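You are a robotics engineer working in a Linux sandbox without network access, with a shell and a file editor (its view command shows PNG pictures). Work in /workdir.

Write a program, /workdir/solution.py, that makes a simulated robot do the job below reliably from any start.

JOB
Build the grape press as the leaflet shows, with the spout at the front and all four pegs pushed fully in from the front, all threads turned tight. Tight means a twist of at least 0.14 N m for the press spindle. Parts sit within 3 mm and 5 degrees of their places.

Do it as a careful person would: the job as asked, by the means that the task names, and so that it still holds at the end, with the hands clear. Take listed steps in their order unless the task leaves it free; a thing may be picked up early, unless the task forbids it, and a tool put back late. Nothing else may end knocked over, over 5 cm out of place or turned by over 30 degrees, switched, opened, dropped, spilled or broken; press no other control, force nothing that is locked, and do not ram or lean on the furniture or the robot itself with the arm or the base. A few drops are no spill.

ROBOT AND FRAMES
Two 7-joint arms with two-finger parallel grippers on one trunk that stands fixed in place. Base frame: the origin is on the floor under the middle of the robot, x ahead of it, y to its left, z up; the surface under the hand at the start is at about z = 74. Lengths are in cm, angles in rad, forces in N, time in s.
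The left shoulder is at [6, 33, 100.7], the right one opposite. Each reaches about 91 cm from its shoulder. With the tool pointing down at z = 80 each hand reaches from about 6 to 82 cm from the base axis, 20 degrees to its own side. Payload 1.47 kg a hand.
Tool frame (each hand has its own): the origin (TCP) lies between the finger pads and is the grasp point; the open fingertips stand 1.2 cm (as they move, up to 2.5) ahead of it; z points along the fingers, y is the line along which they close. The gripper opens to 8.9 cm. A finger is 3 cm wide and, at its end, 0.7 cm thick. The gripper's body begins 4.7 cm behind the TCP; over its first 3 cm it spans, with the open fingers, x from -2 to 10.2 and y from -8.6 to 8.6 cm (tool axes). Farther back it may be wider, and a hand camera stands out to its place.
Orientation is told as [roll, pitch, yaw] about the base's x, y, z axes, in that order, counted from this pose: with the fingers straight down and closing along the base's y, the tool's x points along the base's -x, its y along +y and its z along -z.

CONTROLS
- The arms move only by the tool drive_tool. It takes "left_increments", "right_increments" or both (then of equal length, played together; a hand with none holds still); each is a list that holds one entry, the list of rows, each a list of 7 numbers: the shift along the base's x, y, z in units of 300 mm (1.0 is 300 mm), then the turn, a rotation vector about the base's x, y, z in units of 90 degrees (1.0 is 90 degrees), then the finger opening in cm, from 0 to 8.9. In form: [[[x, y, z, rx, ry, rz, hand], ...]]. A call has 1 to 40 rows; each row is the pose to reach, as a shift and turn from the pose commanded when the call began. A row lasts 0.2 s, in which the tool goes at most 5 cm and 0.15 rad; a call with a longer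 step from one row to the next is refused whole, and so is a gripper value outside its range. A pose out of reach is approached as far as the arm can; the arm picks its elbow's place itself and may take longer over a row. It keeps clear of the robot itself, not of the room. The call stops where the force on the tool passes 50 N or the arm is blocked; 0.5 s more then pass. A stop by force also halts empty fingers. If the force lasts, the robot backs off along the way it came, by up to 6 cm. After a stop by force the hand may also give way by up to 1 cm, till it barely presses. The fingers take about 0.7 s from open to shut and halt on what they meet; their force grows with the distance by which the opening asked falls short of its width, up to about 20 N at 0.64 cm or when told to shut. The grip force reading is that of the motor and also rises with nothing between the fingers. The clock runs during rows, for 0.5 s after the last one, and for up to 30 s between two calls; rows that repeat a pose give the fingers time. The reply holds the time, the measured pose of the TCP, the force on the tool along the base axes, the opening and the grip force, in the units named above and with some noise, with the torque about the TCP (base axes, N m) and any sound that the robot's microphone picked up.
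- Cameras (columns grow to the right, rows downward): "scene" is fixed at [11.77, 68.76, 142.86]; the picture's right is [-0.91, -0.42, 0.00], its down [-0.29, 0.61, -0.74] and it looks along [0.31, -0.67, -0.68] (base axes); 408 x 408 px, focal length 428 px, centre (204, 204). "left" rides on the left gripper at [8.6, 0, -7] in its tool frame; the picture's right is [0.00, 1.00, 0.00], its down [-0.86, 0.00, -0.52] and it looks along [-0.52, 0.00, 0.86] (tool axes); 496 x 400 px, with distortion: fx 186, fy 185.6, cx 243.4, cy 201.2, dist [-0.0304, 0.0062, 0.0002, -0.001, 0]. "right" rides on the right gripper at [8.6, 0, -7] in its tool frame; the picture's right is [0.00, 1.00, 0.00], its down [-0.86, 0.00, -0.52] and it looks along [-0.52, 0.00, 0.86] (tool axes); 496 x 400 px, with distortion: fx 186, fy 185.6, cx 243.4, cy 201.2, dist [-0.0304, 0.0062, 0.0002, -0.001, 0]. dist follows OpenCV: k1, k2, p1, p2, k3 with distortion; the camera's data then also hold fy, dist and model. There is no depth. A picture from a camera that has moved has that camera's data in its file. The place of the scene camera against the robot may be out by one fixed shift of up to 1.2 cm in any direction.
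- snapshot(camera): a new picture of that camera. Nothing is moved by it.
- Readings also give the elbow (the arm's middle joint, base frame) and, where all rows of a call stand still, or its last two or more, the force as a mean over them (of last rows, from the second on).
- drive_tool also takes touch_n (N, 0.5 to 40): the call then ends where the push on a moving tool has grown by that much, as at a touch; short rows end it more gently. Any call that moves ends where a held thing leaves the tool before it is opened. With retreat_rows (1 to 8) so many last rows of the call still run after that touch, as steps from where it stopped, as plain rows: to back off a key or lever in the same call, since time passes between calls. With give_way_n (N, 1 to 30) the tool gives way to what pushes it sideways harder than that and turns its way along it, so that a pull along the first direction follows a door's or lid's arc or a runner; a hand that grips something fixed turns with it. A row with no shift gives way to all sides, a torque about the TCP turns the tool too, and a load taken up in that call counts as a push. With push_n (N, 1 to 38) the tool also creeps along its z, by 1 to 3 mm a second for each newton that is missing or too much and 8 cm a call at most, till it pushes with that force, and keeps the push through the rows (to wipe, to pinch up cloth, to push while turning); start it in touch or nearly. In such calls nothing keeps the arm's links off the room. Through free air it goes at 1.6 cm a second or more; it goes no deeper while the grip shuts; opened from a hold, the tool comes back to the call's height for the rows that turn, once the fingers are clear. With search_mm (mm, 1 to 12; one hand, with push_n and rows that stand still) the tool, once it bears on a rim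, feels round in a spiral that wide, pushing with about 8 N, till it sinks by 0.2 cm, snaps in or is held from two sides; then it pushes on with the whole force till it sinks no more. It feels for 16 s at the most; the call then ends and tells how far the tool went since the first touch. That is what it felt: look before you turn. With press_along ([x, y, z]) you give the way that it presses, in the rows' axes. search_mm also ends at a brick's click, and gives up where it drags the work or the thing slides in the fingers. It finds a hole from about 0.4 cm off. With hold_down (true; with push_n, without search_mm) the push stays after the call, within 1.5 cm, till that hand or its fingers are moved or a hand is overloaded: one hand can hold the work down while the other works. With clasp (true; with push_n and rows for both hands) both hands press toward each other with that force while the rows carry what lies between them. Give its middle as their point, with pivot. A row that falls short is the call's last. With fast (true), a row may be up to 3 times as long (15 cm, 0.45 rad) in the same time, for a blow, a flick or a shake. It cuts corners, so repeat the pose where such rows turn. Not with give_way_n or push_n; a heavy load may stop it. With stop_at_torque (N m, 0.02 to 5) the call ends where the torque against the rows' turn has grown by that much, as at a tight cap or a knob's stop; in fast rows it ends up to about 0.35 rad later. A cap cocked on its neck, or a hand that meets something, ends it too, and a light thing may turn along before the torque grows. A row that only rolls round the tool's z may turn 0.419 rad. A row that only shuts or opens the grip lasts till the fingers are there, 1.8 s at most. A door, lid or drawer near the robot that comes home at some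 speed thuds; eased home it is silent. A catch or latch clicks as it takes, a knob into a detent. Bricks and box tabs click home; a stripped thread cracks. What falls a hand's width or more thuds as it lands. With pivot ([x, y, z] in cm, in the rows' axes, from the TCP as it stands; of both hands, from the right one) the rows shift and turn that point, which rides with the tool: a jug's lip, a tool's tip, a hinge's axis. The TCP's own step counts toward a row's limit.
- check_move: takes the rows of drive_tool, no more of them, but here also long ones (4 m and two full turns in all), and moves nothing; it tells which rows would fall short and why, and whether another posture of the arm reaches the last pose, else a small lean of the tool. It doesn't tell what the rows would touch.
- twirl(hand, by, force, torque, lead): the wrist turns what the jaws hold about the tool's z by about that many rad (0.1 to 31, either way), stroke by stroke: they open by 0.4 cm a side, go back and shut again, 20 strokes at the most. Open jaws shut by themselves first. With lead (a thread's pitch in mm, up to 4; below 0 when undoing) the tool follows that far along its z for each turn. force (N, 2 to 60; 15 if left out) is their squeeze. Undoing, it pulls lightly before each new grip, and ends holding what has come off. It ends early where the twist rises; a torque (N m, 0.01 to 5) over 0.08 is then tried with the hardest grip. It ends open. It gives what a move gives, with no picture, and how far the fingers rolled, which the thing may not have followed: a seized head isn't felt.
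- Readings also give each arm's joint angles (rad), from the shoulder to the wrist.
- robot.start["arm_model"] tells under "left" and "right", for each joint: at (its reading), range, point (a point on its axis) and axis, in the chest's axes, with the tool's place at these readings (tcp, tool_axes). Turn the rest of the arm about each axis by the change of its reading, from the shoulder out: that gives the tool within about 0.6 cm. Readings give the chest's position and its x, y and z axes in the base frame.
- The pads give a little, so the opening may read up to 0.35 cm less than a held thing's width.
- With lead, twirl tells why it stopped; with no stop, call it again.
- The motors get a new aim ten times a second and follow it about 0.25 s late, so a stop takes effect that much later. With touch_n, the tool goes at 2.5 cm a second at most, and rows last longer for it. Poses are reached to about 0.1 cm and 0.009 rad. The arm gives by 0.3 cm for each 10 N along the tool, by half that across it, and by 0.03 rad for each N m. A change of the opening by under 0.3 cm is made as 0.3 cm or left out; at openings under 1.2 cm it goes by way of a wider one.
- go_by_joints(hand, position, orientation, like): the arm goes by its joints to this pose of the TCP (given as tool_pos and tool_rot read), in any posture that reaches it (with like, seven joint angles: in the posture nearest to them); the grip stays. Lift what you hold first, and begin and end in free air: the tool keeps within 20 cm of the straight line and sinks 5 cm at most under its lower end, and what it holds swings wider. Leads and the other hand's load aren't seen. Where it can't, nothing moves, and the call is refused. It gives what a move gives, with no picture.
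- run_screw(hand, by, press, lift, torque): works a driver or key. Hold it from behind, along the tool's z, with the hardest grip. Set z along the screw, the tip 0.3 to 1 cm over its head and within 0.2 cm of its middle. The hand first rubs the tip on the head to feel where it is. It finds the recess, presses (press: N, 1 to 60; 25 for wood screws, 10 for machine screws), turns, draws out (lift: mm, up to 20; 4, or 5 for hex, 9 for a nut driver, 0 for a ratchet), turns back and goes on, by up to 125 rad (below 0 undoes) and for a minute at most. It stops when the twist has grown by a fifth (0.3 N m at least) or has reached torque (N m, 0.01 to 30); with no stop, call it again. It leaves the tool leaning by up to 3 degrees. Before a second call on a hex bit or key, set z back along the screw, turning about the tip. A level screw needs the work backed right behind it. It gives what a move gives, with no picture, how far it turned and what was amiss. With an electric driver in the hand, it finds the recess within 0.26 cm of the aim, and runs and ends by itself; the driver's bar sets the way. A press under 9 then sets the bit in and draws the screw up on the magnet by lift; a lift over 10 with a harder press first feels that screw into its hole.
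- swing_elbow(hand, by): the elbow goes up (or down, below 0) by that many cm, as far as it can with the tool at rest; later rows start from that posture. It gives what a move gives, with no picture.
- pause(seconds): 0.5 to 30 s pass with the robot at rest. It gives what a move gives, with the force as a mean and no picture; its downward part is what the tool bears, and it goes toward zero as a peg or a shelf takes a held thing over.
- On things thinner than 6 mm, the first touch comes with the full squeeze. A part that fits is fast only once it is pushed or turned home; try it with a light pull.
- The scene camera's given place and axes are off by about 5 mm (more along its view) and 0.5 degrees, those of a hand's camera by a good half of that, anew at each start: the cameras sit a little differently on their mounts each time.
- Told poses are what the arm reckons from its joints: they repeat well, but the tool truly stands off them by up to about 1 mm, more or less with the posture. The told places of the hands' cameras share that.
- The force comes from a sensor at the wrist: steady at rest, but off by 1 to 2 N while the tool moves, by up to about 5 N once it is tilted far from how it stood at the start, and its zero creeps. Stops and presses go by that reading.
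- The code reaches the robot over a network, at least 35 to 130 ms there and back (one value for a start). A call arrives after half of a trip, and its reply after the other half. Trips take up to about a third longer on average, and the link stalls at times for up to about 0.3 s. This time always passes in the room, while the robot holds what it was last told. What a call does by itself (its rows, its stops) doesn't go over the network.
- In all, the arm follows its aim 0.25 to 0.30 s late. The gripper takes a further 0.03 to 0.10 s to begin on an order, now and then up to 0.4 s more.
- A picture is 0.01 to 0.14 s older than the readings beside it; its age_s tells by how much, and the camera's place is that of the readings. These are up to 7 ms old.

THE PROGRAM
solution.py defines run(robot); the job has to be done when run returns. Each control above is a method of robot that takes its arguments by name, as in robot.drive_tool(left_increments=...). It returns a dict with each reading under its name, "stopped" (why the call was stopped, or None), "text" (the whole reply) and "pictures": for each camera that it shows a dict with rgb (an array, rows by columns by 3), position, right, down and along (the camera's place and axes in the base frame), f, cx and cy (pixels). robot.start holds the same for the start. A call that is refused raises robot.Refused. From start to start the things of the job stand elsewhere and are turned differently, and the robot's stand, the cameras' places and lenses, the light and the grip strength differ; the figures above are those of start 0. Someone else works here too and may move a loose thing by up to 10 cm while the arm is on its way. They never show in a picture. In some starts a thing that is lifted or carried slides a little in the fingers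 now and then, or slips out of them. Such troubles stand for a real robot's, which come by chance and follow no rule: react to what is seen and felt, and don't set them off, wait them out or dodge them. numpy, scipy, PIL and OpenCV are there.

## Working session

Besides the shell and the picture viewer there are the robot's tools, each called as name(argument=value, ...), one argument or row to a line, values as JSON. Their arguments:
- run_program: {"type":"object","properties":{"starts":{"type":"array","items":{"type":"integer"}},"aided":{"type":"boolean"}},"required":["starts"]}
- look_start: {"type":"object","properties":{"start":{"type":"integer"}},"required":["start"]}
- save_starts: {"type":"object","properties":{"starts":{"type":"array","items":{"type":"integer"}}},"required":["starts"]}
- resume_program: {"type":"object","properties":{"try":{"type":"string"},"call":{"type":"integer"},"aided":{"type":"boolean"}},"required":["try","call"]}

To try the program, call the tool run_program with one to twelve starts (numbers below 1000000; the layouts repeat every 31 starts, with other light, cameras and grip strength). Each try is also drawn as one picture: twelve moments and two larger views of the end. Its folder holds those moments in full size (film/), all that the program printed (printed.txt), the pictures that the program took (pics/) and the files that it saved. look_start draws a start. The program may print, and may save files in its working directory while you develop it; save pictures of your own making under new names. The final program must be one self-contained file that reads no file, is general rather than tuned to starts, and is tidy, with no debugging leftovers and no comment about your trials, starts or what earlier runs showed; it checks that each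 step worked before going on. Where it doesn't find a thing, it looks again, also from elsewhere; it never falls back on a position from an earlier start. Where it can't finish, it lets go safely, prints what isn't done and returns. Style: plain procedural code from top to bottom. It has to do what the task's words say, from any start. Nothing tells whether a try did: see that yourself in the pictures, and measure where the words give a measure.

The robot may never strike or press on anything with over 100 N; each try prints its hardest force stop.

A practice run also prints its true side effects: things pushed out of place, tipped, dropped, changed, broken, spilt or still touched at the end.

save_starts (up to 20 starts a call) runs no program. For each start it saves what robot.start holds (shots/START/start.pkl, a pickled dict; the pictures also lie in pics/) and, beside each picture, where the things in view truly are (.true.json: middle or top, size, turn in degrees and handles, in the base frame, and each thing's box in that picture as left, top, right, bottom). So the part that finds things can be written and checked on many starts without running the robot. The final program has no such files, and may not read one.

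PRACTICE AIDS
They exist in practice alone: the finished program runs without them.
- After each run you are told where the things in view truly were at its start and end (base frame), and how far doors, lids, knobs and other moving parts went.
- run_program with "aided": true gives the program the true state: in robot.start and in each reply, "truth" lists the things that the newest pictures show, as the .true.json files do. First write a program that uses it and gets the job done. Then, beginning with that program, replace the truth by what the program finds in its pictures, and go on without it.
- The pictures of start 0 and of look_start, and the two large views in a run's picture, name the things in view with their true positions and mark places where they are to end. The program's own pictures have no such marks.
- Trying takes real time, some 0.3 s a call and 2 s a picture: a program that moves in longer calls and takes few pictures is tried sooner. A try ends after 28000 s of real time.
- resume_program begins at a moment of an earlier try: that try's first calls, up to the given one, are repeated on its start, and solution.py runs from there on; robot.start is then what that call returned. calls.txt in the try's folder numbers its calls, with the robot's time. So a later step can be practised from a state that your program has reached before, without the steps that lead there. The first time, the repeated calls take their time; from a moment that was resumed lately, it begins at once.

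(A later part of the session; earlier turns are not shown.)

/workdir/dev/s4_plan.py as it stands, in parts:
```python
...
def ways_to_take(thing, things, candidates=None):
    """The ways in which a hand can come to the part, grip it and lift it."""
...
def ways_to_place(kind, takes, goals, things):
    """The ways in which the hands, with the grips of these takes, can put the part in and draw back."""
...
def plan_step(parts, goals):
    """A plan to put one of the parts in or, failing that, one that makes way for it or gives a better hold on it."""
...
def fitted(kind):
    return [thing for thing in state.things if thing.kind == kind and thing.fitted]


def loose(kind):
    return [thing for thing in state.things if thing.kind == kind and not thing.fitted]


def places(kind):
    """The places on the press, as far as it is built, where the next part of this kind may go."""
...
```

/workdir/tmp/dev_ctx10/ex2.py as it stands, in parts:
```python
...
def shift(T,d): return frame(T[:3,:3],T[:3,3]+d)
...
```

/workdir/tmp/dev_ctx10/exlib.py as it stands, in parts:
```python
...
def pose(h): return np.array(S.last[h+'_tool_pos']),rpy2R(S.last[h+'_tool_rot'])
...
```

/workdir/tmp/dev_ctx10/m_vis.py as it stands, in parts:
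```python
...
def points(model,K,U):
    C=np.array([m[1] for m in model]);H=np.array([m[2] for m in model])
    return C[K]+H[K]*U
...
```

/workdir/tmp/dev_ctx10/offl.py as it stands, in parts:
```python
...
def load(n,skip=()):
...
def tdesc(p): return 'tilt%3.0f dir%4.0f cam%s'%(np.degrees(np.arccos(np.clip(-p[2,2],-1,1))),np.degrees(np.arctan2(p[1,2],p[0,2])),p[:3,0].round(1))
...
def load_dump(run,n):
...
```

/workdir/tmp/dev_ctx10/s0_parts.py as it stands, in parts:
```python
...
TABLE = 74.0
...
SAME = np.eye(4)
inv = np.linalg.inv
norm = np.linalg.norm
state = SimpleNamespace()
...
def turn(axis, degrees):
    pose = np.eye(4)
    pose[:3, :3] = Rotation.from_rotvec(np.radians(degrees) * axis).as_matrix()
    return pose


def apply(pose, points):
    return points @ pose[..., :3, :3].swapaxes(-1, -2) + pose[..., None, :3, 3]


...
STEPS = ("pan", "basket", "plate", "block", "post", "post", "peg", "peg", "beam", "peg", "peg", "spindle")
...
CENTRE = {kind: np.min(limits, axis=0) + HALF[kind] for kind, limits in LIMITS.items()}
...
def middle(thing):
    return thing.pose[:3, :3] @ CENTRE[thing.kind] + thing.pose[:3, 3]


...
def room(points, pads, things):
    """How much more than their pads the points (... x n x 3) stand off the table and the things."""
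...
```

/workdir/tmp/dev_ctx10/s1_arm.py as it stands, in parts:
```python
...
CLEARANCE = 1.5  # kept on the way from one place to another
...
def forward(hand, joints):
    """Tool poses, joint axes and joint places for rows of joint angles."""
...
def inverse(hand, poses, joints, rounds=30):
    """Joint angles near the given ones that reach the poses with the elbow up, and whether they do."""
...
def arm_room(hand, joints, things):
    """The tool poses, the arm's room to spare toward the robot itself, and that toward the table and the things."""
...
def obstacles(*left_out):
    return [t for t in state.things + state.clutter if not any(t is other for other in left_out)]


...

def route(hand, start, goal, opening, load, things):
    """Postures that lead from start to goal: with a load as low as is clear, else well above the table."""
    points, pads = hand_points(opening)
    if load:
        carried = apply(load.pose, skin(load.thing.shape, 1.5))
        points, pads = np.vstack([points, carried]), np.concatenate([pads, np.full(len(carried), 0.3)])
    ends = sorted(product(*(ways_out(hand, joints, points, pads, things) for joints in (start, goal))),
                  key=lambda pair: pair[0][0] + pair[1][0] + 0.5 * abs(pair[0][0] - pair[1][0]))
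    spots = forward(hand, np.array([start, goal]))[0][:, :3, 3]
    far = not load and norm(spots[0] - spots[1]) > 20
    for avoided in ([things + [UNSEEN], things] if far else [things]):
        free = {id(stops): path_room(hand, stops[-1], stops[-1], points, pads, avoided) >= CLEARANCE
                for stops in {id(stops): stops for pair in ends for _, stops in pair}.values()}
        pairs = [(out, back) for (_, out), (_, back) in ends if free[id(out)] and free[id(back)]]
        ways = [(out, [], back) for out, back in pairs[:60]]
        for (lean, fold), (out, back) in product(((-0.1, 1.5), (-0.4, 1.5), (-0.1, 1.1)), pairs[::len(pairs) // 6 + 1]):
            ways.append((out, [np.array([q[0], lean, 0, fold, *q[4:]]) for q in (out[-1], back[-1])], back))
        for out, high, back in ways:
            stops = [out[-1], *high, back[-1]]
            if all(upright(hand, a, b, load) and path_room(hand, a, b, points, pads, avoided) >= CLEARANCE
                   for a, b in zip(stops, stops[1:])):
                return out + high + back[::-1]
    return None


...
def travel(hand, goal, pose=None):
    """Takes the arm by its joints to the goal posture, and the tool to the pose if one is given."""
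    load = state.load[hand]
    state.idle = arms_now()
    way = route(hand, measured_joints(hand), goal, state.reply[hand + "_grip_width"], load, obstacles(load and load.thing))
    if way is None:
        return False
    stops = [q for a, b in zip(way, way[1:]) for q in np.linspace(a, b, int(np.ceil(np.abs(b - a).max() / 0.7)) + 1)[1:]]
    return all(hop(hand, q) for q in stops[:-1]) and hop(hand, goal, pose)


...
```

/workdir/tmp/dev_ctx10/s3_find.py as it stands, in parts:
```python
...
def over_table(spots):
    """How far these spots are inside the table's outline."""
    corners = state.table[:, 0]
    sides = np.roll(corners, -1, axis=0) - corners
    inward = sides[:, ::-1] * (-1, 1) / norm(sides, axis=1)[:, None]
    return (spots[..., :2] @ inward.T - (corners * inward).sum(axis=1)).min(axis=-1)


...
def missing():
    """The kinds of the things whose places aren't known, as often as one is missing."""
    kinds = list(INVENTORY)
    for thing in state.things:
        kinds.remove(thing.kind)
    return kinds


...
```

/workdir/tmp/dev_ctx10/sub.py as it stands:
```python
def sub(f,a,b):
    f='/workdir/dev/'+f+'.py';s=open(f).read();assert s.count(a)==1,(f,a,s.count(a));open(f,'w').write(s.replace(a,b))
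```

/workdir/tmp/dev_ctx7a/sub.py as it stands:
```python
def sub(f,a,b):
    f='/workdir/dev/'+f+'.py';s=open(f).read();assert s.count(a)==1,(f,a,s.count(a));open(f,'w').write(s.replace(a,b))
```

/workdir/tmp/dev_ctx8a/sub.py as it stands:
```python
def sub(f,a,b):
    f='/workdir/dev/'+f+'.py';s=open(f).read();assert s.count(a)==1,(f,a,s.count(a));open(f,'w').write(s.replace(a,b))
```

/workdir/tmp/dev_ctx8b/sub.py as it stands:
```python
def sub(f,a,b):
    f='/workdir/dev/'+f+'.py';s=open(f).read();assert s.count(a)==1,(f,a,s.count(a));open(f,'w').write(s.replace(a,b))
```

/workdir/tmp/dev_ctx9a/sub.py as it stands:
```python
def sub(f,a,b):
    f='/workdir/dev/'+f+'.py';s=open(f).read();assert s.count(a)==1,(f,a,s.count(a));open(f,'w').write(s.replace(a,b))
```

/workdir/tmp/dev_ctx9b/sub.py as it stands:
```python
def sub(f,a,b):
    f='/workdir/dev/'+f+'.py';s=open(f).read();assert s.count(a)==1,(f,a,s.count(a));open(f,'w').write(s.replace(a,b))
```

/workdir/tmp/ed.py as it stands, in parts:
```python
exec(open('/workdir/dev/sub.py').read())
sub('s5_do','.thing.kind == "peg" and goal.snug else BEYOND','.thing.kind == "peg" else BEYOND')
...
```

```bash
cd /workdir; cat > tmp/c1.py <<'E'
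exec(open('/workdir/dev/offl.py').read())
def stats(p):
    h=p.take.hand;load=SimpleNamespace(thing=p.thing,pose=inv(p.take.grip.pose));things=obstacles(p.thing)
    way=route(h,p.take.joints[2],p.place.joints[0],p.take.grip.width,load,things)
    q=np.vstack([np.linspace(a,b,int(np.abs(b-a).max()/.1)+2) for a,b in zip(way,way[1:])])
    P=apply(forward(h,q)[0]@load.pose,CENTRE[p.thing.kind])[:,0]
    return P[:,2].max()-TABLE,over_table(P).min(),norm(np.diff(P,axis=0),axis=1).sum(),sum(np.abs(b-a).max() for a,b in zip(way,way[1:]))
for r in sys.argv[1:]:
    d,V,_=load_dump(r,1);del V,d
    b=loose('base')[0];b.fitted=True;b.pose=b.pose@turn(Z,180*(b.pose[0,0]<0))
    if missing(): print(r,'missing',missing());continue
    out=[];t0=time.time()
    for kind in STEPS:
        for k in range(3):
            p=plan_step(loose(kind),places(kind))
            if not p: out.append(kind+' NONE');th=loose(kind)[0];th.pose=places(kind)[0].pose;th.fitted=True;break
            s=stats(p);out.append('%s%s %s z%.0f e%.0f L%.0f q%.1f'%(p.thing.kind,'' if p.place.goal.snug else '*',p.take.hand[0],*s)+(' !!' if s[0]>max(places(kind)[0].pose[2,3]-TABLE+14,0)+8*(kind=='post') or s[1]<3 else ''))
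            p.thing.pose=p.place.goal.pose
            if p.place.goal.snug:
                p.thing.fitted=True
                if kind=='peg': p.thing.pose=p.thing.pose@shift(2.2*Z)
                break
    print(r,'%.0fs'%(time.time()-t0),' | '.join(out),flush=True)
E
ls runs/0[34]*/d001_stock.pkl | cut -d/ -f2 | tr '\n' ' '; export OMP_NUM_THREADS=1; (timeout 560 python3 tmp/c1.py 031_start22 031_start19 030_start3 030_start8 030_start11 032_start25 > tmp/c1a.txt 2>&1 &) ; timeout 560 python3 tmp/c1.py 031_start20 031_start16 032_start27 032_start29 040_start138 030_start13 > tmp/c1b.txt 2>&1; sleep 20; cat tmp/c1a.txt tmp/c1b.txt
```

```text
030_start10 030_start11 030_start12 030_start13 030_start14 030_start3 030_start7 030_start8 031_start15 031_start16 031_start17 031_start18 031_start19 031_start20 031_start21 031_start22 032_start23 032_start24 032_start25 032_start26 032_start27 032_start28 032_start29 032_start30 033_start32 033_start37 033_start46 033_start49 033_start50 033_start51 033_start53 033_start55 040_start127 040_start131 040_start134 040_start135 040_start136 040_start137 040_start138 040_start140 031_start22 35s pan l z11 e12 L29 q2.0 | basket r z19 e25 L32 q0.6 | plate r z23 e23 L54 q1.0 | block r z20 e14 L53 q1.3 | post l z22 e23 L41 q1.9 | post r z25 e9 L42 q2.3 | peg l z8 e13 L29 q1.0 | peg l z76 e12 L220 q4.4 !! | beam l z64 e23 L125 q1.6 !! | peg l z20 e11 L26 q1.1 | peg r z24 e9 L48 q1.0 | spindle l z34 e19 L48 q0.8
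Traceback (most recent call last):
  File "/workdir/tmp/c1.py", line 10, in <module>
    b=loose('base')[0];b.fitted=True;b.pose=b.pose@turn(Z,180*(b.pose[0,0]<0))
      ~~~~~~~~~~~~~^^^
IndexError: list index out of range
031_start20 37s pan r z15 e20 L32 q0.8 | basket r z17 e25 L24 q0.8 | plate r z23 e25 L46 q0.9 | block r z20 e25 L37 q0.6 | post r z18 e18 L13 q1.5 | post l z81 e22 L162 q4.4 !! | peg r z8 e9 L12 q0.3 | peg r z75 e7 L184 q4.0 !! | beam l z35 e21 L65 q2.1 !! | peg r z20 e8 L19 q0.5 | peg r z24 e8 L51 q0.9 | spindle l z30 e21 L43 q1.0
031_start16 36s pan l z15 e16 L33 q2.3 | basket r z19 e25 L34 q0.7 | plate r z23 e22 L46 q1.0 | block r z20 e24 L52 q0.9 | post l z27 e25 L35 q1.6 | post l z27 e25 L54 q2.7 | peg r z11 e15 L19 q0.4 | peg l z59 e15 L132 q2.5 !! | beam l z30 e23 L61 q1.2 | peg r z29 e17 L38 q0.9 | peg l z29 e16 L68 q1.4 | spindle r z32 e10 L55 q1.7
032_start27 31s pan r z11 e12 L32 q1.0 | basket l z19 e10 L26 q0.5 | plate r z23 e23 L49 q1.0 | block l z24 e20 L29 q0.5 | post l z22 e25 L16 q0.4 | post r z22 e25 L23 q0.8 | peg r z8 e11 L19 q0.5 | peg r z67 e9 L188 q4.4 !! | beam l z35 e24 L58 q1.8 !! | peg r z20 e13 L31 q0.7 | peg r z29 e12 L66 q1.5 | spindle l z34 e23 L68 q2.8 !!
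032_start29 36s pan l z11 e14 L33 q1.8 | basket r z19 e25 L29 q0.5 | plate r z23 e18 L59 q1.1 | block r z24 e25 L40 q0.7 | post r z27 e4 L49 q2.3 | post l z33 e12 L93 q2.0 | peg r z8 e12 L11 q0.3 | peg r z67 e9 L185 q4.2 !! | beam l z35 e23 L60 q1.8 !! | peg r z24 e13 L25 q0.5 | peg r z26 e14 L61 q1.5 | spindle l z34 e25 L49 q0.9
040_start138 30s pan l z11 e11 L27 q0.5 | basket r z19 e24 L53 q1.0 | plate r z28 e25 L39 q1.0 !! | block r z24 e25 L35 q0.5 | post l z33 e5 L90 q2.4 | post l z22 e25 L32 q2.2 | peg l z55 e16 L176 q4.3 !! | peg l z8 e13 L22 q1.9 | beam l z35 e25 L57 q1.4 !! | peg r z24 e11 L27 q0.7 | peg l z58 e15 L165 q4.0 !! | spindle r z32 e12 L45 q1.7
030_start13 34s pan l z11 e12 L29 q2.7 | basket r z19 e25 L50 q0.9 | plate r z23 e22 L54 q1.1 | block r z24 e25 L39 q0.6 | post r z22 e4 L31 q2.3 | post l z75 e20 L173 q3.3 !! | peg r z8 e12 L14 q0.4 | peg r z68 e9 L187 q4.1 !! | beam l z66 e19 L128 q2.1 !! | peg r z20 e12 L24 q0.4 | peg r z29 e12 L67 q1.5 | spindle l z40 e24 L55 q2.3 !!
```

```bash
cd /workdir; cat > tmp/c2.py <<'E'
exec(open('/workdir/dev/offl.py').read())
def prep(r,n):
    d,V,_=load_dump(r,1);del V,d
    b=loose('base')[0];b.fitted=True;b.pose=b.pose@turn(Z,180*(b.pose[0,0]<0))
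    for kind in STEPS[:n]:
        p=plan_step(loose(kind),places(kind)) if kind in('peg','post') else None
        if p and p.place.goal.snug: th,pose=p.thing,p.place.goal.pose
        else: th,pose=loose(kind)[0],places(kind)[0].pose
        th.pose=pose@(shift(2.2*Z) if kind=='peg' else SAME);th.fitted=True
    return STEPS[n]
def rstats(h,way,load):
    q=np.vstack([np.linspace(a,b,int(np.abs(b-a).max()/.1)+2) for a,b in zip(way,way[1:])])
    P=apply(forward(h,q)[0]@load.pose,CENTRE[load.thing.kind])[:,0]
    return np.round([P[:,2].max()-TABLE,over_table(P).min(),norm(np.diff(P,axis=0),axis=1).sum()])
if __name__=='__main__':
  for a in sys.argv[1:]:
    r,n=a.split(':');kind=prep(r,int(n));goals=places(kind);thing=loose(kind)[0];things=obstacles(thing)
    print(a,kind,middle(thing),[g.pose[:3,3] for g in goals][:2],middle(fitted('base')[0]))
    takes=ways_to_take(thing,things)
    pairs=[(take.cost + place.cost + take.grip.cost + 0.1 * np.abs(take.joints[2] - place.joints[0]).sum(), take, place) for place in ways_to_place(kind,takes,goals,things) for take in takes if take.hand==place.hand and take.grip is place.grip]
    pairs.sort(key=lambda p:p[0]);print(len(pairs))
    dq=lambda p:np.abs(p[1].joints[2]-p[2].joints[0]).sum()
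    for c,t,p in pairs[:4]+sorted(pairs,key=lambda p:p[0]+.6*dq(p))[:6]:
        load=SimpleNamespace(thing=thing,pose=inv(t.grip.pose));t0=time.time();w=route(t.hand,t.joints[2],p.joints[0],t.grip.width,load,things)
        print('%.1f'%c,t.hand[0],t.joints[2].round(1),p.joints[0].round(1),tdesc(p.chain[1]),w and rstats(t.hand,w,load),'%.1fs'%(time.time()-t0))
E
export OMP_NUM_THREADS=1; (timeout 560 python3 tmp/c2.py 032_start27:7 031_start20:5 > tmp/c1a.txt 2>&1 &) ; timeout 560 python3 tmp/c2.py 031_start22:7 031_start22:8 > tmp/c1b.txt 2>&1; sleep 5; cat tmp/c1a.txt tmp/c1b.txt
```

```text
032_start27:7 peg [36.83 21.4  76.55] [array([ 45.36, -17.5 ,  78.2 ])] [49.97 -7.   77.5 ]
186
2.3 r [ 1.1  0.5 -0.   1.9  0.1  0.5  1.2] [ 0.   0.   0.   2.7  1.2  0.8 -1. ] tilt 45 dir  90 cam[ 1. -0.  0.] [ 67.   9. 188.] 0.5s
2.4 r [ 1.1  0.6 -0.   1.6 -0.   0.9  1.3] [ 0.   0.   0.   2.7  1.2  0.8 -1. ] tilt 45 dir  90 cam[ 1. -0.  0.] [ 59.  11. 173.] 0.5s
2.4 r [ 1.2  0.5 -0.   2.1  0.9  0.2  0.5] [ 0.   0.   0.   2.7  1.2  0.8 -1. ] tilt 45 dir  90 cam[ 1. -0.  0.] [ 77.   8. 192.] 0.5s
2.5 r [ 1.1  0.5 -0.   1.9  0.1  0.5  1.2] [-0.1  0.2  0.   2.6  1.3  1.1 -1.2] tilt 60 dir  90 cam[ 1. -0.  0.] [ 67.   9. 193.] 0.6s
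3.1 r [ 1.1  0.5  0.   1.9 -0.5  0.4 -1.4] [ 0.4 -0.1  0.   2.9 -0.5  0.2 -2.2] tilt 15 dir  -0 cam[-1.   0.  -0.3] [20. 10. 65.] 0.3s
3.1 r [ 1.   0.5  0.   2.1 -1.2  0.1 -0.7] [ 0.2  0.1 -0.   2.5 -2.3 -0.3 -0.6] tilt 21 dir  44 cam[-1.   0.1 -0.3] [19. 12. 61.] 0.3s
2.7 r [ 1.   0.5  0.   2.1 -1.2  0.1 -0.7] [-0.1  0.2 -0.   2.8 -1.5 -0.5 -1.6] tilt 33 dir  62 cam[-1.   0.1 -0.2] [ 78.  11. 180.] 0.4s
2.4 r [ 1.2  0.5 -0.   2.1  0.9  0.2  0.5] [ 0.   0.   0.   2.7  1.2  0.8 -1. ] tilt 45 dir  90 cam[ 1. -0.  0.] [ 77.   8. 192.] 0.5s
3.3 r [ 1.1  0.5  0.   2.  -0.5  0.4 -1.4] [ 0.4 -0.2  0.   2.9 -0.5  0.2 -2.2] tilt 15 dir  -0 cam[-1.   0.  -0.3] [20. 10. 65.] 0.3s
2.8 r [ 1.   0.4  0.   2.1 -1.2  0.1 -0.7] [-0.2  0.2 -0.   2.8 -1.6 -0.5 -1.6] tilt 33 dir  62 cam[-1.   0.1 -0.2] [ 78.  11. 180.] 0.4s
031_start20:5 post [54.65  8.65 75.6 ] [array([ 50. , -17.5,  86.2])] [50.  -7.  77.5]
13
2.5 l [ 0.5  0.2  0.1  2.4  1.4 -0.  -1.4] [ 1.1  0.4  0.   1.8 -1.3  0.9 -1.2] tilt 60 dir  -0 cam[-0.5  0.  -0.9] [ 81.  22. 162.] 0.4s
2.5 l [ 0.5  0.2  0.1  2.4  1.4 -0.   1.7] [ 1.1  0.4 -0.   1.8 -1.3  0.9  2. ] tilt 60 dir  -0 cam[ 0.5 -0.   0.9] [ 76.  22. 147.] 0.5s
2.6 l [ 0.5  0.2  0.1  2.4  1.5 -0.  -1.5] [ 1.1  0.4  0.   1.8 -1.3  0.9 -1.2] tilt 60 dir  -0 cam[-0.5  0.  -0.9] [ 82.  22. 163.] 0.4s
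2.6 l [ 0.5  0.2  0.1  2.4  1.5 -0.   1.7] [ 1.1  0.4 -0.   1.8 -1.3  0.9  2. ] tilt 60 dir  -0 cam[ 0.5 -0.   0.9] [ 76.  22. 147.] 0.5s
2.5 l [ 0.5  0.2  0.1  2.4  1.4 -0.  -1.4] [ 1.1  0.4  0.   1.8 -1.3  0.9 -1.2] tilt 60 dir  -0 cam[-0.5  0.  -0.9] [ 81.  22. 162.] 0.5s
2.5 l [ 0.5  0.2  0.1  2.4  1.4 -0.   1.7] [ 1.1  0.4 -0.   1.8 -1.3  0.9  2. ] tilt 60 dir  -0 cam[ 0.5 -0.   0.9] [ 76.  22. 147.] 0.5s
2.6 l [ 0.5  0.2  0.1  2.4  1.5 -0.  -1.5] [ 1.1  0.4  0.   1.8 -1.3  0.9 -1.2] tilt 60 dir  -0 cam[-0.5  0.  -0.9] [ 82.  22. 163.] 0.5s
2.6 l [ 0.5  0.2  0.1  2.4  1.5 -0.   1.7] [ 1.1  0.4 -0.   1.8 -1.3  0.9  2. ] tilt 60 dir  -0 cam[ 0.5 -0.   0.9] [ 76.  22. 147.] 0.5s
3.4 l [ 0.3  0.4  0.   2.7 -0.3 -0.7  0. ] [ 1.   0.4  0.   1.7 -1.   0.9 -1.5] tilt 45 dir  -0 cam[-0.7  0.  -0.7] [ 96.  23. 190.] 0.4s
3.1 r [ 0.9  0.7  0.   1.5 -0.6  1.  -1.2] [ 0.8 -0.1  0.   2.7  1.2 -0.8 -0.5] tilt 60 dir  -0 cam[ 0.5 -0.   0.9] [30. 23. 74.] 0.2s
031_start22:7 peg [45.63 46.13 76.55] [array([50.4 , -2.49, 78.2 ])] [55.01  8.   77.5 ]
347
2.1 l [-1.   0.4  0.   2.4 -1.8 -0.8  0.4] [ 1.1  0.5  0.   2.1 -1.2  1.   1.8] tilt 52 dir  26 cam[ 0.7 -0.4  0.6] [ 76.  12. 220.] 0.6s
2.1 l [-1.   0.4  0.   2.4 -1.8 -0.8  0.4] [ 1.2  0.6  0.   1.9 -1.1  1.3  1.6] tilt 60 dir  35 cam[ 0.7 -0.5  0.5] [ 76.  11. 215.] 0.6s
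2.1 l [-1.   0.4  0.   2.4 -1.8 -0.8  0.4] [ 1.   0.4 -0.   2.2 -1.3  0.8  2. ] tilt 47 dir  14 cam[ 0.7 -0.2  0.7] [ 76.  12. 223.] 0.6s
2.3 l [-1.1  0.4  0.   2.5 -1.8 -0.8  0.4] [ 1.   0.4 -0.   2.2 -1.3  0.8  2. ] tilt 47 dir  14 cam[ 0.7 -0.2  0.7] [ 76.  12. 224.] 0.6s
2.6 l [-0.9  0.3 -0.   2.3 -2.1 -0.7 -2.2] [ 0.8  0.3  0.   2.3 -1.1  0.4 -1.3] tilt 30 dir  -0 cam[-0.9  0.  -0.5] [ 77.  13. 213.] 0.4s
2.4 l [-0.9  0.3 -0.   2.3 -2.1 -0.7 -2.2] [ 0.9  0.4  0.   2.1 -0.9  0.7 -1.5] tilt 33 dir  24 cam[-0.9  0.1 -0.5] [ 76.  13. 210.] 0.5s
2.4 l [-0.9  0.3 -0.   2.3 -2.2 -0.7 -2.2] [ 1.   0.4  0.   2.2 -0.9  0.7 -1.5] tilt 33 dir  24 cam[-0.9  0.1 -0.5] [ 77.  13. 212.] 0.5s
2.8 l [-0.9  0.3 -0.   2.3 -2.2 -0.7 -2.2] [ 0.8  0.3 -0.   2.3 -1.1  0.4 -1.3] tilt 30 dir  -0 cam[-0.9  0.  -0.5] [ 78.  13. 215.] 0.5s
2.9 l [-0.9  0.3 -0.   2.3 -2.1 -0.7 -2.2] [ 0.8  0.3 -0.   2.3 -1.1  0.4 -1.3] tilt 30 dir  -0 cam[-0.9  0.  -0.5] [ 77.  13. 214.] 0.5s
2.1 l [-1.   0.4  0.   2.4 -1.8 -0.8  0.4] [ 1.   0.4 -0.   2.2 -1.3  0.8  2. ] tilt 47 dir  14 cam[ 0.7 -0.2  0.7] [ 76.  12. 223.] 0.6s
031_start22:8 beam [55.14 38.77 75.9 ] [array([55.01,  8.  , 92.4 ])] [55.01  8.   77.5 ]
174
0.4 l [-0.1  0.3 -0.   2.1  0.   0.7  1.5] [0.5 0.3 0.  1.6 0.  1.3 2. ] tilt  0 dir 176 cam[0. 1. 0.] [ 64.  23. 125.] 0.3s
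0.4 l [-0.1  0.3 -0.   2.1  0.   0.7  1.5] [0.5 0.3 0.  1.6 0.  1.3 2. ] tilt  0 dir 176 cam[0. 1. 0.] [ 64.  23. 125.] 0.3s
0.4 l [-0.1  0.3 -0.   2.1  0.   0.7 -1.6] [ 0.5  0.3  0.   1.6  0.   1.3 -1.1] tilt  0 dir 176 cam[-0. -1. -0.] [ 64.  23. 125.] 0.3s
0.4 l [-0.1  0.3 -0.   2.1  0.   0.7 -1.6] [ 0.5  0.3  0.   1.6  0.   1.3 -1.1] tilt  0 dir 176 cam[-0. -1. -0.] [ 64.  23. 125.] 0.3s
0.4 l [-0.1  0.3 -0.   2.1  0.   0.7  1.5] [0.5 0.3 0.  1.6 0.  1.3 2. ] tilt  0 dir 176 cam[0. 1. 0.] [ 64.  23. 125.] 0.3s
0.4 l [-0.1  0.3 -0.   2.1  0.   0.7  1.5] [0.5 0.3 0.  1.6 0.  1.3 2. ] tilt  0 dir 176 cam[0. 1. 0.] [ 64.  23. 125.] 0.3s
0.4 l [-0.1  0.3 -0.   2.1  0.   0.7 -1.6] [ 0.5  0.3  0.   1.6  0.   1.3 -1.1] tilt  0 dir 176 cam[-0. -1. -0.] [ 64.  23. 125.] 0.3s
0.4 l [-0.1  0.3 -0.   2.1  0.   0.7 -1.6] [ 0.5  0.3  0.   1.6  0.   1.3 -1.1] tilt  0 dir 176 cam[-0. -1. -0.] [ 64.  23. 125.] 0.3s
0.6 l [-0.2  0.3 -0.   2.1  0.4  0.8  1.2] [ 0.4  0.2 -0.   1.7  0.3  1.1  1.8] tilt 15 dir -90 cam[ 0.   1.  -0.3] [ 63.  25. 126.] 0.3s
0.6 l [-0.2  0.3 -0.   2.1  0.4  0.8  1.2] [ 0.4  0.2 -0.   1.7  0.3  1.1  1.8] tilt 15 dir -90 cam[ 0.   1.  -0.3] [ 63.  25. 126.] 0.3s
```

```bash
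cd /workdir/dev; python3 - <<'E'
exec(open('/workdir/dev/sub.py').read())
sub('s1_arm','''def route(hand, start, goal, opening, load, things):
    """Postures that lead from start to goal: with a load as low as is clear, else well above the table."""''','''def hazard(load, tools):
    """How bad a slip would be along these tool poses (... x n): by the height, the length and the table's edge."""
    spots = apply(tools @ load.pose, CENTRE[load.thing.kind])[..., 0, :]
    return spots[..., 2].max(axis=-1) - TABLE + 0.1 * norm(np.diff(spots, axis=-2), axis=-1).sum(axis=-1) \\
        + 2 * (8 - over_table(spots).min(axis=-1)).clip(0)


def low_ways(hand, pairs, load, points, things):
    """Ways that join these pairs of ways out, straight by the joints or bent, and seem clear; the safest first."""
    ends = np.array([(out[-1], back[-1]) for out, back in pairs])
    straight = np.linspace(ends[:, 0], ends[:, 1], 4, axis=1)
    tools = forward(hand, straight.reshape(-1, 7))[0].reshape(-1, 4, 4, 4)
    line = np.linspace(tools[:, 0, :3, 3], tools[:, 3, :3, 3], 4, axis=1)
    lifts = [0.1 * sum(norm(np.diff(forward(hand, np.array(stops))[0][[0, -1], :3, 3], axis=0)) for stops in pair)
             for pair in pairs]
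    found = []
    for bulge in (None, 0 * Z, 9 * Z, -9 * X):
        stops, usable = straight.copy(), np.full(len(pairs), True)
        for k in (1, 2) if bulge is not None else ():
            tools[:, k, :3, 3] = line[:, k] + bulge
            stops[:, k], reached = inverse(hand, tools[:, k], straight[:, k], 12)
            usable &= reached & (np.abs(stops[:, k] - straight[:, k]).max(axis=1) < 1.3) \\
                & (np.abs(stops[:, k]) < state.arms[hand].high - 0.12)[:, 0::2].all(axis=1)
        joints = np.linspace(stops[usable, :-1], stops[usable, 1:], 4, axis=2).reshape(-1, 7)
        poses, inner, outer = arm_room(hand, joints, things)
        clear = (inner > 0) & (np.minimum(outer, room(apply(poses, points[::12]), 0.3, things)) >= CLEARANCE)
        for k, risk, fine in zip(np.flatnonzero(usable), hazard(load, poses.reshape(-1, 12, 4, 4)), clear.reshape(-1, 12)):
            between = [] if bulge is None else list(stops[k, 1:3])
            if fine.all():
                found.append((risk + lifts[k] + 2 * len(between), (pairs[k][0], between, pairs[k][1])))
    found = [way for _, way in sorted(found, key=lambda item: item[0])]
    return found[:40] + found[40::8]


def route(hand, start, goal, opening, load, things):
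    """Postures that lead from start to goal: with a load as low as is clear, else well above the table."""''')
sub('s1_arm','''        ways = [(out, [], back) for out, back in pairs[:60]]
''','''        ways = low_ways(hand, pairs, load, points, things) if load and pairs else [(a, [], b) for a, b in pairs[:60]]
''')
E
cd ..; export OMP_NUM_THREADS=1; (timeout 560 python3 tmp/c2.py 032_start27:7 031_start20:5 > tmp/c1a.txt 2>&1 &) ; timeout 560 python3 tmp/c2.py 031_start22:7 031_start22:8 > tmp/c1b.txt 2>&1; sleep 5; cat tmp/c1a.txt tmp/c1b.txt | cut -c1-170
```

```text
Traceback (most recent call last):
  File "/workdir/tmp/c2.py", line 17, in <module>
    r,n=a.split(':');kind=prep(r,int(n));goals=places(kind);thing=loose(kind)[0];things=obstacles(thing)
                          ~~~~^^^^^^^^^^
  File "/workdir/tmp/c2.py", line 6, in prep
    p=plan_step(loose(kind),places(kind)) if kind in('peg','post') else None
      ~~~~~~~~~^^^^^^^^^^^^^^^^^^^^^^^^^^
  File "s4_plan", line 274, in plan_step
  File "s4_plan", line 274, in <genexpr>
  File "s4_plan", line 229, in plan_transfer
  File "s1_arm", line 267, in route
  File "s1_arm", line 245, in low_ways
  File "s1_arm", line 221, in hazard
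  File "s0_parts", line 42, in apply
ValueError: operands could not be broadcast together with shapes (238,12,3) (238,12,1,3) 
Traceback (most recent call last):
  File "/workdir/tmp/c2.py", line 17, in <module>
    r,n=a.split(':');kind=prep(r,int(n));goals=places(kind);thing=loose(kind)[0];things=obstacles(thing)
                          ~~~~^^^^^^^^^^
  File "/workdir/tmp/c2.py", line 6, in prep
    p=plan_step(loose(kind),places(kind)) if kind in('peg','post') else None
      ~~~~~~~~~^^^^^^^^^^^^^^^^^^^^^^^^^^
  File "s4_plan", line 274, in plan_step
  File "s4_plan", line 274, in <genexpr>
  File "s4_plan", line 229, in plan_transfer
  File "s1_arm", line 267, in route
  File "s1_arm", line 245, in low_ways
  File "s1_arm", line 221, in hazard
  File "s0_parts", line 42, in apply
ValueError: operands could not be broadcast together with shapes (380,12,3) (380,12,1,3) 
```

```bash
cd /workdir/dev; python3 - <<'E'
exec(open('/workdir/dev/sub.py').read())
sub('s1_arm','''CENTRE[load.thing.kind])[..., 0, :]''','''CENTRE[load.thing.kind][None])[..., 0, :]''')
sub('s1_arm','''(inner > 0) & (np.min''','''(inner > -0.3) & (np.min''')
E
cd ..; export OMP_NUM_THREADS=1; (timeout 560 python3 tmp/c2.py 032_start27:7 031_start20:5 > tmp/c1a.txt 2>&1 &) ; timeout 560 python3 tmp/c2.py 031_start22:7 031_start22:8 > tmp/c1b.txt 2>&1; sleep 8; cat tmp/c1a.txt tmp/c1b.txt | cut -c1-170
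```

```text
032_start27:7 peg [36.83 21.4  76.55] [array([ 45.36, -17.5 ,  78.2 ])] [49.97 -7.   77.5 ]
186
2.3 r [ 1.1  0.5 -0.   1.9  0.1  0.5  1.2] [ 0.   0.   0.   2.7  1.2  0.8 -1. ] tilt 45 dir  90 cam[ 1. -0.  0.] [14. 10. 55.] 0.8s
2.4 r [ 1.1  0.6 -0.   1.6 -0.   0.9  1.3] [ 0.   0.   0.   2.7  1.2  0.8 -1. ] tilt 45 dir  90 cam[ 1. -0.  0.] [ 8.  3. 50.] 0.8s
2.4 r [ 1.2  0.5 -0.   2.1  0.9  0.2  0.5] [ 0.   0.   0.   2.7  1.2  0.8 -1. ] tilt 45 dir  90 cam[ 1. -0.  0.] [12. 11. 54.] 0.8s
2.5 r [ 1.1  0.5 -0.   1.9  0.1  0.5  1.2] [-0.1  0.2  0.   2.6  1.3  1.1 -1.2] tilt 60 dir  90 cam[ 1. -0.  0.] [ 8.  3. 51.] 0.8s
3.1 r [ 1.1  0.5  0.   1.9 -0.5  0.4 -1.4] [ 0.4 -0.1  0.   2.9 -0.5  0.2 -2.2] tilt 15 dir  -0 cam[-1.   0.  -0.3] [14. 10. 54.] 0.9s
3.1 r [ 1.   0.5  0.   2.1 -1.2  0.1 -0.7] [ 0.2  0.1 -0.   2.5 -2.3 -0.3 -0.6] tilt 21 dir  44 cam[-1.   0.1 -0.3] [12. 10. 53.] 0.9s
2.7 r [ 1.   0.5  0.   2.1 -1.2  0.1 -0.7] [-0.1  0.2 -0.   2.8 -1.5 -0.5 -1.6] tilt 33 dir  62 cam[-1.   0.1 -0.2] [12. 10. 52.] 0.7s
2.4 r [ 1.2  0.5 -0.   2.1  0.9  0.2  0.5] [ 0.   0.   0.   2.7  1.2  0.8 -1. ] tilt 45 dir  90 cam[ 1. -0.  0.] [12. 11. 54.] 0.8s
3.3 r [ 1.1  0.5  0.   2.  -0.5  0.4 -1.4] [ 0.4 -0.2  0.   2.9 -0.5  0.2 -2.2] tilt 15 dir  -0 cam[-1.   0.  -0.3] [12. 12. 55.] 0.9s
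2.8 r [ 1.   0.4  0.   2.1 -1.2  0.1 -0.7] [-0.2  0.2 -0.   2.8 -1.6 -0.5 -1.6] tilt 33 dir  62 cam[-1.   0.1 -0.2] [12. 10. 52.] 0.7s
031_start20:5 post [54.65  8.65 75.6 ] [array([ 50. , -17.5,  86.2])] [50.  -7.  77.5]
13
2.5 l [ 0.5  0.2  0.1  2.4  1.4 -0.  -1.4] [ 1.1  0.4  0.   1.8 -1.3  0.9 -1.2] tilt 60 dir  -0 cam[-0.5  0.  -0.9] [27. 25. 65.] 0.6s
2.5 l [ 0.5  0.2  0.1  2.4  1.4 -0.   1.7] [ 1.1  0.4 -0.   1.8 -1.3  0.9  2. ] tilt 60 dir  -0 cam[ 0.5 -0.   0.9] [27. 25. 65.] 0.7s
2.6 l [ 0.5  0.2  0.1  2.4  1.5 -0.  -1.5] [ 1.1  0.4  0.   1.8 -1.3  0.9 -1.2] tilt 60 dir  -0 cam[-0.5  0.  -0.9] [27. 25. 65.] 0.6s
2.6 l [ 0.5  0.2  0.1  2.4  1.5 -0.   1.7] [ 1.1  0.4 -0.   1.8 -1.3  0.9  2. ] tilt 60 dir  -0 cam[ 0.5 -0.   0.9] [27. 25. 65.] 0.7s
2.5 l [ 0.5  0.2  0.1  2.4  1.4 -0.  -1.4] [ 1.1  0.4  0.   1.8 -1.3  0.9 -1.2] tilt 60 dir  -0 cam[-0.5  0.  -0.9] [27. 25. 65.] 0.6s
2.5 l [ 0.5  0.2  0.1  2.4  1.4 -0.   1.7] [ 1.1  0.4 -0.   1.8 -1.3  0.9  2. ] tilt 60 dir  -0 cam[ 0.5 -0.   0.9] [27. 25. 65.] 0.7s
2.6 l [ 0.5  0.2  0.1  2.4  1.5 -0.  -1.5] [ 1.1  0.4  0.   1.8 -1.3  0.9 -1.2] tilt 60 dir  -0 cam[-0.5  0.  -0.9] [27. 25. 65.] 0.6s
2.6 l [ 0.5  0.2  0.1  2.4  1.5 -0.   1.7] [ 1.1  0.4 -0.   1.8 -1.3  0.9  2. ] tilt 60 dir  -0 cam[ 0.5 -0.   0.9] [27. 25. 65.] 0.7s
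3.4 l [ 0.3  0.4  0.   2.7 -0.3 -0.7  0. ] [ 1.   0.4  0.   1.7 -1.   0.9 -1.5] tilt 45 dir  -0 cam[-0.7  0.  -0.7] [44. 15. 79.] 0.4s
3.1 r [ 0.9  0.7  0.   1.5 -0.6  1.  -1.2] [ 0.8 -0.1  0.   2.7  1.2 -0.8 -0.5] tilt 60 dir  -0 cam[ 0.5 -0.   0.9] [27. 25. 69.] 0.6s
031_start22:7 peg [45.63 46.13 76.55] [array([50.4 , -2.49, 78.2 ])] [55.01  8.   77.5 ]
347
2.1 l [-1.   0.4  0.   2.4 -1.8 -0.8  0.4] [ 1.1  0.5  0.   2.1 -1.2  1.   1.8] tilt 52 dir  26 cam[ 0.7 -0.4  0.6] [11.  5. 72.] 1.1s
2.1 l [-1.   0.4  0.   2.4 -1.8 -0.8  0.4] [ 1.2  0.6  0.   1.9 -1.1  1.3  1.6] tilt 60 dir  35 cam[ 0.7 -0.5  0.5] [12. 12. 71.] 0.8s
2.1 l [-1.   0.4  0.   2.4 -1.8 -0.8  0.4] [ 1.   0.4 -0.   2.2 -1.3  0.8  2. ] tilt 47 dir  14 cam[ 0.7 -0.2  0.7] [12. 13. 64.] 1.0s
2.3 l [-1.1  0.4  0.   2.5 -1.8 -0.8  0.4] [ 1.   0.4 -0.   2.2 -1.3  0.8  2. ] tilt 47 dir  14 cam[ 0.7 -0.2  0.7] [12. 13. 64.] 0.9s
2.6 l [-0.9  0.3 -0.   2.3 -2.1 -0.7 -2.2] [ 0.8  0.3  0.   2.3 -1.1  0.4 -1.3] tilt 30 dir  -0 cam[-0.9  0.  -0.5] [19. 12. 72.] 1.2s
2.4 l [-0.9  0.3 -0.   2.3 -2.1 -0.7 -2.2] [ 0.9  0.4  0.   2.1 -0.9  0.7 -1.5] tilt 33 dir  24 cam[-0.9  0.1 -0.5] [17. 10. 65.] 1.0s
2.4 l [-0.9  0.3 -0.   2.3 -2.2 -0.7 -2.2] [ 1.   0.4  0.   2.2 -0.9  0.7 -1.5] tilt 33 dir  24 cam[-0.9  0.1 -0.5] [17. 10. 66.] 1.0s
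2.8 l [-0.9  0.3 -0.   2.3 -2.2 -0.7 -2.2] [ 0.8  0.3 -0.   2.3 -1.1  0.4 -1.3] tilt 30 dir  -0 cam[-0.9  0.  -0.5] [18. 10. 69.] 1.1s
2.9 l [-0.9  0.3 -0.   2.3 -2.1 -0.7 -2.2] [ 0.8  0.3 -0.   2.3 -1.1  0.4 -1.3] tilt 30 dir  -0 cam[-0.9  0.  -0.5] [19. 12. 74.] 1.1s
2.1 l [-1.   0.4  0.   2.4 -1.8 -0.8  0.4] [ 1.   0.4 -0.   2.2 -1.3  0.8  2. ] tilt 47 dir  14 cam[ 0.7 -0.2  0.7] [12. 13. 64.] 0.9s
031_start22:8 beam [55.14 38.77 75.9 ] [array([55.01,  8.  , 92.4 ])] [55.01  8.   77.5 ]
174
0.4 l [-0.1  0.3 -0.   2.1  0.   0.7  1.5] [0.5 0.3 0.  1.6 0.  1.3 2. ] tilt  0 dir 176 cam[0. 1. 0.] [26. 25. 57.] 0.7s
0.4 l [-0.1  0.3 -0.   2.1  0.   0.7  1.5] [0.5 0.3 0.  1.6 0.  1.3 2. ] tilt  0 dir 176 cam[0. 1. 0.] [26. 25. 57.] 0.7s
0.4 l [-0.1  0.3 -0.   2.1  0.   0.7 -1.6] [ 0.5  0.3  0.   1.6  0.   1.3 -1.1] tilt  0 dir 176 cam[-0. -1. -0.] [26. 25. 57.] 0.7s
0.4 l [-0.1  0.3 -0.   2.1  0.   0.7 -1.6] [ 0.5  0.3  0.   1.6  0.   1.3 -1.1] tilt  0 dir 176 cam[-0. -1. -0.] [26. 25. 57.] 0.7s
0.4 l [-0.1  0.3 -0.   2.1  0.   0.7  1.5] [0.5 0.3 0.  1.6 0.  1.3 2. ] tilt  0 dir 176 cam[0. 1. 0.] [26. 25. 57.] 0.7s
0.4 l [-0.1  0.3 -0.   2.1  0.   0.7  1.5] [0.5 0.3 0.  1.6 0.  1.3 2. ] tilt  0 dir 176 cam[0. 1. 0.] [26. 25. 57.] 0.7s
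0.4 l [-0.1  0.3 -0.   2.1  0.   0.7 -1.6] [ 0.5  0.3  0.   1.6  0.   1.3 -1.1] tilt  0 dir 176 cam[-0. -1. -0.] [26. 25. 57.] 0.7s
0.4 l [-0.1  0.3 -0.   2.1  0.   0.7 -1.6] [ 0.5  0.3  0.   1.6  0.   1.3 -1.1] tilt  0 dir 176 cam[-0. -1. -0.] [26. 25. 57.] 0.7s
0.6 l [-0.2  0.3 -0.   2.1  0.4  0.8  1.2] [ 0.4  0.2 -0.   1.7  0.3  1.1  1.8] tilt 15 dir -90 cam[ 0.   1.  -0.3] [26. 14. 54.] 0.8s
0.6 l [-0.2  0.3 -0.   2.1  0.4  0.8  1.2] [ 0.4  0.2 -0.   1.7  0.3  1.1  1.8] tilt 15 dir -90 cam[ 0.   1.  -0.3] [26. 14. 54.] 0.9s
```

```bash
cd /workdir/dev; python3 - <<'E'
exec(open('/workdir/dev/sub.py').read())
sub('s1_arm','''        + 2 * (8 - over_table(spots).min(axis=-1)).clip(0)''','''        + 3 * (14 - over_table(spots)).clip(0).mean(axis=-1)''')
sub('s1_arm','''    stops = [q for a, b in zip(way, way[1:]) for q in np.linspace(a, b, int(np.ceil(np.abs(b - a).max() / 0.7)) + 1)[1:]]
''','''    step = 0.5 if load else 0.7
    stops = [q for a, b in zip(way, way[1:]) for q in np.linspace(a, b, int(np.ceil(np.abs(b - a).max() / step)) + 1)[1:]]
''')
E
cd ..; export OMP_NUM_THREADS=1; (timeout 570 python3 tmp/c1.py 031_start22 030_start3 030_start8 030_start11 032_start25 030_start10 032_start23 033_start50 032_start26 > tmp/c1a.txt 2>&1 &) ; timeout 560 python3 tmp/c1.py 031_start20 031_start16 032_start27 032_start29 040_start138 030_start13 031_start21 032_start24 032_start30 > tmp/c1b.txt 2>&1; sleep 10; cat tmp/c1a.txt tmp/c1b.txt
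```

```text
031_start22 53s pan l z11 e12 L28 q2.0 | basket r z15 e25 L32 q0.7 | plate r z19 e23 L55 q1.0 | block r z20 e14 L53 q1.3 | post l z18 e23 L38 q1.9 | post r z26 e9 L47 q2.4 | peg l z8 e13 L27 q0.9 | peg l z14 e7 L78 q3.4 | beam l z26 e25 L57 q1.4 | peg l z20 e11 L28 q1.2 | peg r z20 e8 L43 q1.0 | spindle l z30 e19 L46 q0.7
030_start3 42s pan r z11 e19 L26 q0.7 | basket r z15 e25 L36 q0.7 | plate l z19 e7 L49 q1.5 | block r z20 e23 L50 q0.8 | post l z22 e23 L50 q2.6 | post r z19 e25 L26 q2.6 | peg r z8 e8 L17 q1.0 | peg r z21 e7 L71 q1.7 !! | beam l z26 e24 L66 q1.7 | peg r z20 e5 L31 q1.4 | peg r z20 e2 L53 q1.0 !! | spindle r z31 e8 L58 q3.4
030_start8 41s pan l z13 e13 L30 q1.4 | basket r z15 e25 L29 q0.6 | plate l z19 e12 L48 q1.3 | block r z20 e25 L38 q0.6 | post l z24 e17 L96 q2.8 | post l z22 e25 L38 q2.7 | peg r z13 e10 L43 q2.7 | peg l z12 e12 L84 q3.5 | beam l z26 e23 L60 q1.5 | peg r z20 e13 L25 q0.6 | peg r z20 e10 L39 q0.9 | spindle l z27 e29 L36 q2.1
030_start11 46s pan l z13 e13 L37 q2.9 | basket r z15 e25 L31 q0.7 | plate l z19 e10 L47 q1.0 | block r z20 e25 L28 q0.6 | post r z18 e25 L10 q1.2 | post l z26 e10 L45 q3.4 | peg r z10 e15 L17 q1.1 | peg r z21 e12 L75 q4.3 !! | beam l z26 e18 L75 q1.8 | peg r z20 e15 L22 q0.6 | peg r z20 e13 L55 q1.4 | spindle l z26 e23 L45 q1.6
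032_start25 46s pan r z11 e13 L25 q1.1 | basket r z15 e20 L44 q1.0 | plate r z19 e22 L47 q0.9 | block r z20 e25 L29 q0.6 | post l z23 e25 L35 q2.8 | post l z28 e25 L65 q2.6 | peg r z10 e5 L29 q0.9 | peg r z26 e5 L78 q2.5 !! | beam l z26 e22 L59 q1.4 | peg r z20 e6 L48 q1.3 | peg r z20 e4 L41 q0.9 | spindle r z37 e23 L57 q2.6 !!
030_start10 missing ['leaflet']
032_start23 63s pan r z11 e12 L31 q1.0 | basket r z15 e25 L29 q0.7 | plate r z19 e25 L49 q1.1 | block r z20 e18 L56 q1.0 | post r z22 e6 L56 q2.3 | post l z22 e22 L53 q2.6 | peg r z8 e14 L8 q0.2 | peg l z17 e13 L45 q1.5 | beam l z26 e23 L53 q1.4 | peg r z20 e14 L23 q0.5 | peg r z20 e12 L41 q0.9 | spindle r z29 e11 L46 q4.6
033_start50 56s pan l z13 e8 L23 q1.7 | basket l z16 e21 L32 q0.9 | plate l z19 e7 L52 q1.2 | block r z20 e20 L52 q1.0 | post l z18 e20 L75 q2.5 | post r z22 e5 L47 q1.9 | peg l z17 e10 L47 q1.3 | peg l z8 e12 L28 q0.7 | beam l z26 e13 L58 q1.4 | peg l z20 e12 L27 q0.7 | peg l z20 e12 L46 q1.2 | spindle NONE
032_start26 60s pan r z11 e13 L31 q0.8 | basket r z15 e25 L27 q0.6 | plate r z19 e19 L50 q1.3 | block r z20 e25 L34 q0.7 | post l z18 e25 L10 q0.4 | post l z31 e25 L86 q2.9 | peg r z8 e11 L14 q0.5 | peg r z13 e9 L55 q3.0 | beam r z26 e16 L46 q1.0 | peg r z20 e8 L41 q1.0 | peg r z21 e5 L54 q1.1 | spindle r z29 e19 L51 q2.3
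031_start20 54s pan r z12 e20 L32 q0.7 | basket r z15 e25 L20 q0.6 | plate r z19 e20 L47 q1.1 | block r z20 e25 L37 q0.6 | post r z18 e18 L13 q1.5 | post l z27 e25 L65 q3.1 | peg r z8 e9 L13 q0.4 | peg r z17 e8 L55 q2.3 | beam l z26 e21 L58 q1.4 | peg r z20 e8 L26 q0.7 | peg r z20 e6 L43 q0.8 | spindle l z30 e21 L43 q1.0
031_start16 53s pan l z13 e14 L31 q2.4 | basket r z15 e25 L35 q0.8 | plate r z19 e17 L47 q1.2 | block r z20 e24 L52 q0.9 | post l z22 e25 L28 q1.5 | post l z21 e25 L55 q2.9 | peg r z10 e15 L18 q0.4 | peg l z11 e11 L49 q1.5 | beam l z26 e22 L63 q1.4 | peg r z24 e17 L36 q1.0 | peg l z20 e11 L57 q1.4 | spindle r z29 e10 L64 q2.4
032_start27 46s pan r z11 e12 L32 q1.0 | basket l z15 e10 L26 q0.6 | plate r z19 e18 L50 q1.1 | block l z20 e15 L26 q0.6 | post l z18 e25 L11 q0.3 | post r z19 e25 L23 q1.2 | peg r z8 e11 L19 q0.5 | peg r z23 e12 L61 q2.3 !! | beam l z26 e24 L57 q1.3 | peg r z20 e13 L31 q0.7 | peg r z20 e12 L53 q1.4 | spindle l z29 e23 L72 q2.8
032_start29 52s pan l z11 e14 L33 q1.8 | basket r z15 e25 L26 q0.6 | plate r z19 e18 L59 q1.3 | block r z20 e25 L36 q0.7 | post r z22 e4 L52 q2.5 | post l z26 e12 L98 q2.4 | peg r z8 e12 L11 q0.4 | peg r z14 e11 L52 q2.4 | beam l z26 e23 L60 q1.4 | peg r z20 e13 L20 q0.6 | peg r z26 e14 L62 q1.5 | spindle l z30 e25 L52 q1.1
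040_start138 47s pan l z11 e11 L27 q0.5 | basket r z15 e24 L51 q1.0 | plate r z19 e25 L34 q0.8 | block r z20 e25 L31 q0.5 | post l z26 e5 L98 q2.6 | post l z22 e25 L29 q2.4 | peg l z24 e16 L71 q2.8 !! | peg l z8 e13 L21 q1.7 | beam l z26 e25 L61 q1.5 | peg r z20 e11 L23 q1.1 | peg l z28 e13 L79 q2.8 | spindle r z28 e14 L47 q2.0
030_start13 60s pan l z11 e12 L29 q2.7 | basket r z15 e25 L47 q0.9 | plate r z19 e18 L54 q1.2 | block r z20 e25 L35 q0.6 | post r z18 e4 L35 q2.2 | post l z26 e22 L78 q2.4 | peg r z8 e12 L15 q0.4 | peg r z20 e12 L57 q2.3 !! | beam l z26 e23 L53 q1.3 | peg r z20 e12 L27 q0.6 | peg r z20 e12 L54 q1.4 | spindle l z29 e22 L42 q2.6
031_start21 71s pan r z11 e15 L26 q0.6 | basket r z15 e25 L33 q0.8 | plate r z19 e16 L53 q1.4 | block r z20 e25 L45 q0.9 | post r z26 e25 L45 q3.2 | spindle* r z15 e12 L59 q1.7 | post l z18 e17 L52 q2.6 | peg r z8 e6 L23 q0.6 | peg r z14 e5 L45 q1.9 | beam r z26 e15 L46 q1.1 | peg r z21 e5 L45 q1.2 | peg l z20 e6 L42 q1.1 | spindle r z30 e20 L51 q1.3
032_start24 49s pan l z11 e14 L31 q1.3 | basket r z15 e25 L37 q0.7 | plate r z19 e25 L33 q0.8 | block r z20 e20 L52 q1.0 | post l z18 e25 L25 q1.0 | post l z26 e21 L81 q2.3 | peg r z8 e5 L20 q0.6 | peg r z26 e5 L78 q2.6 !! | beam r z26 e16 L45 q1.1 | peg r z21 e5 L45 q1.7 | peg r z21 e3 L57 q1.1 | spindle NONE
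032_start30 43s pan l z13 e17 L33 q2.4 | basket r z15 e25 L29 q0.7 | plate r z19 e17 L57 q1.4 | block r z20 e25 L46 q0.8 | post l z22 e21 L45 q1.5 | post l z26 e17 L102 q3.2 | peg r z8 e11 L18 q0.8 | peg r z21 e9 L66 q3.4 !! | beam r z51 e14 L94 q2.1 !! | peg r z20 e8 L37 q0.9 | peg l z28 e7 L103 q2.9 | spindle r z37 e25 L50 q2.1 !!
```

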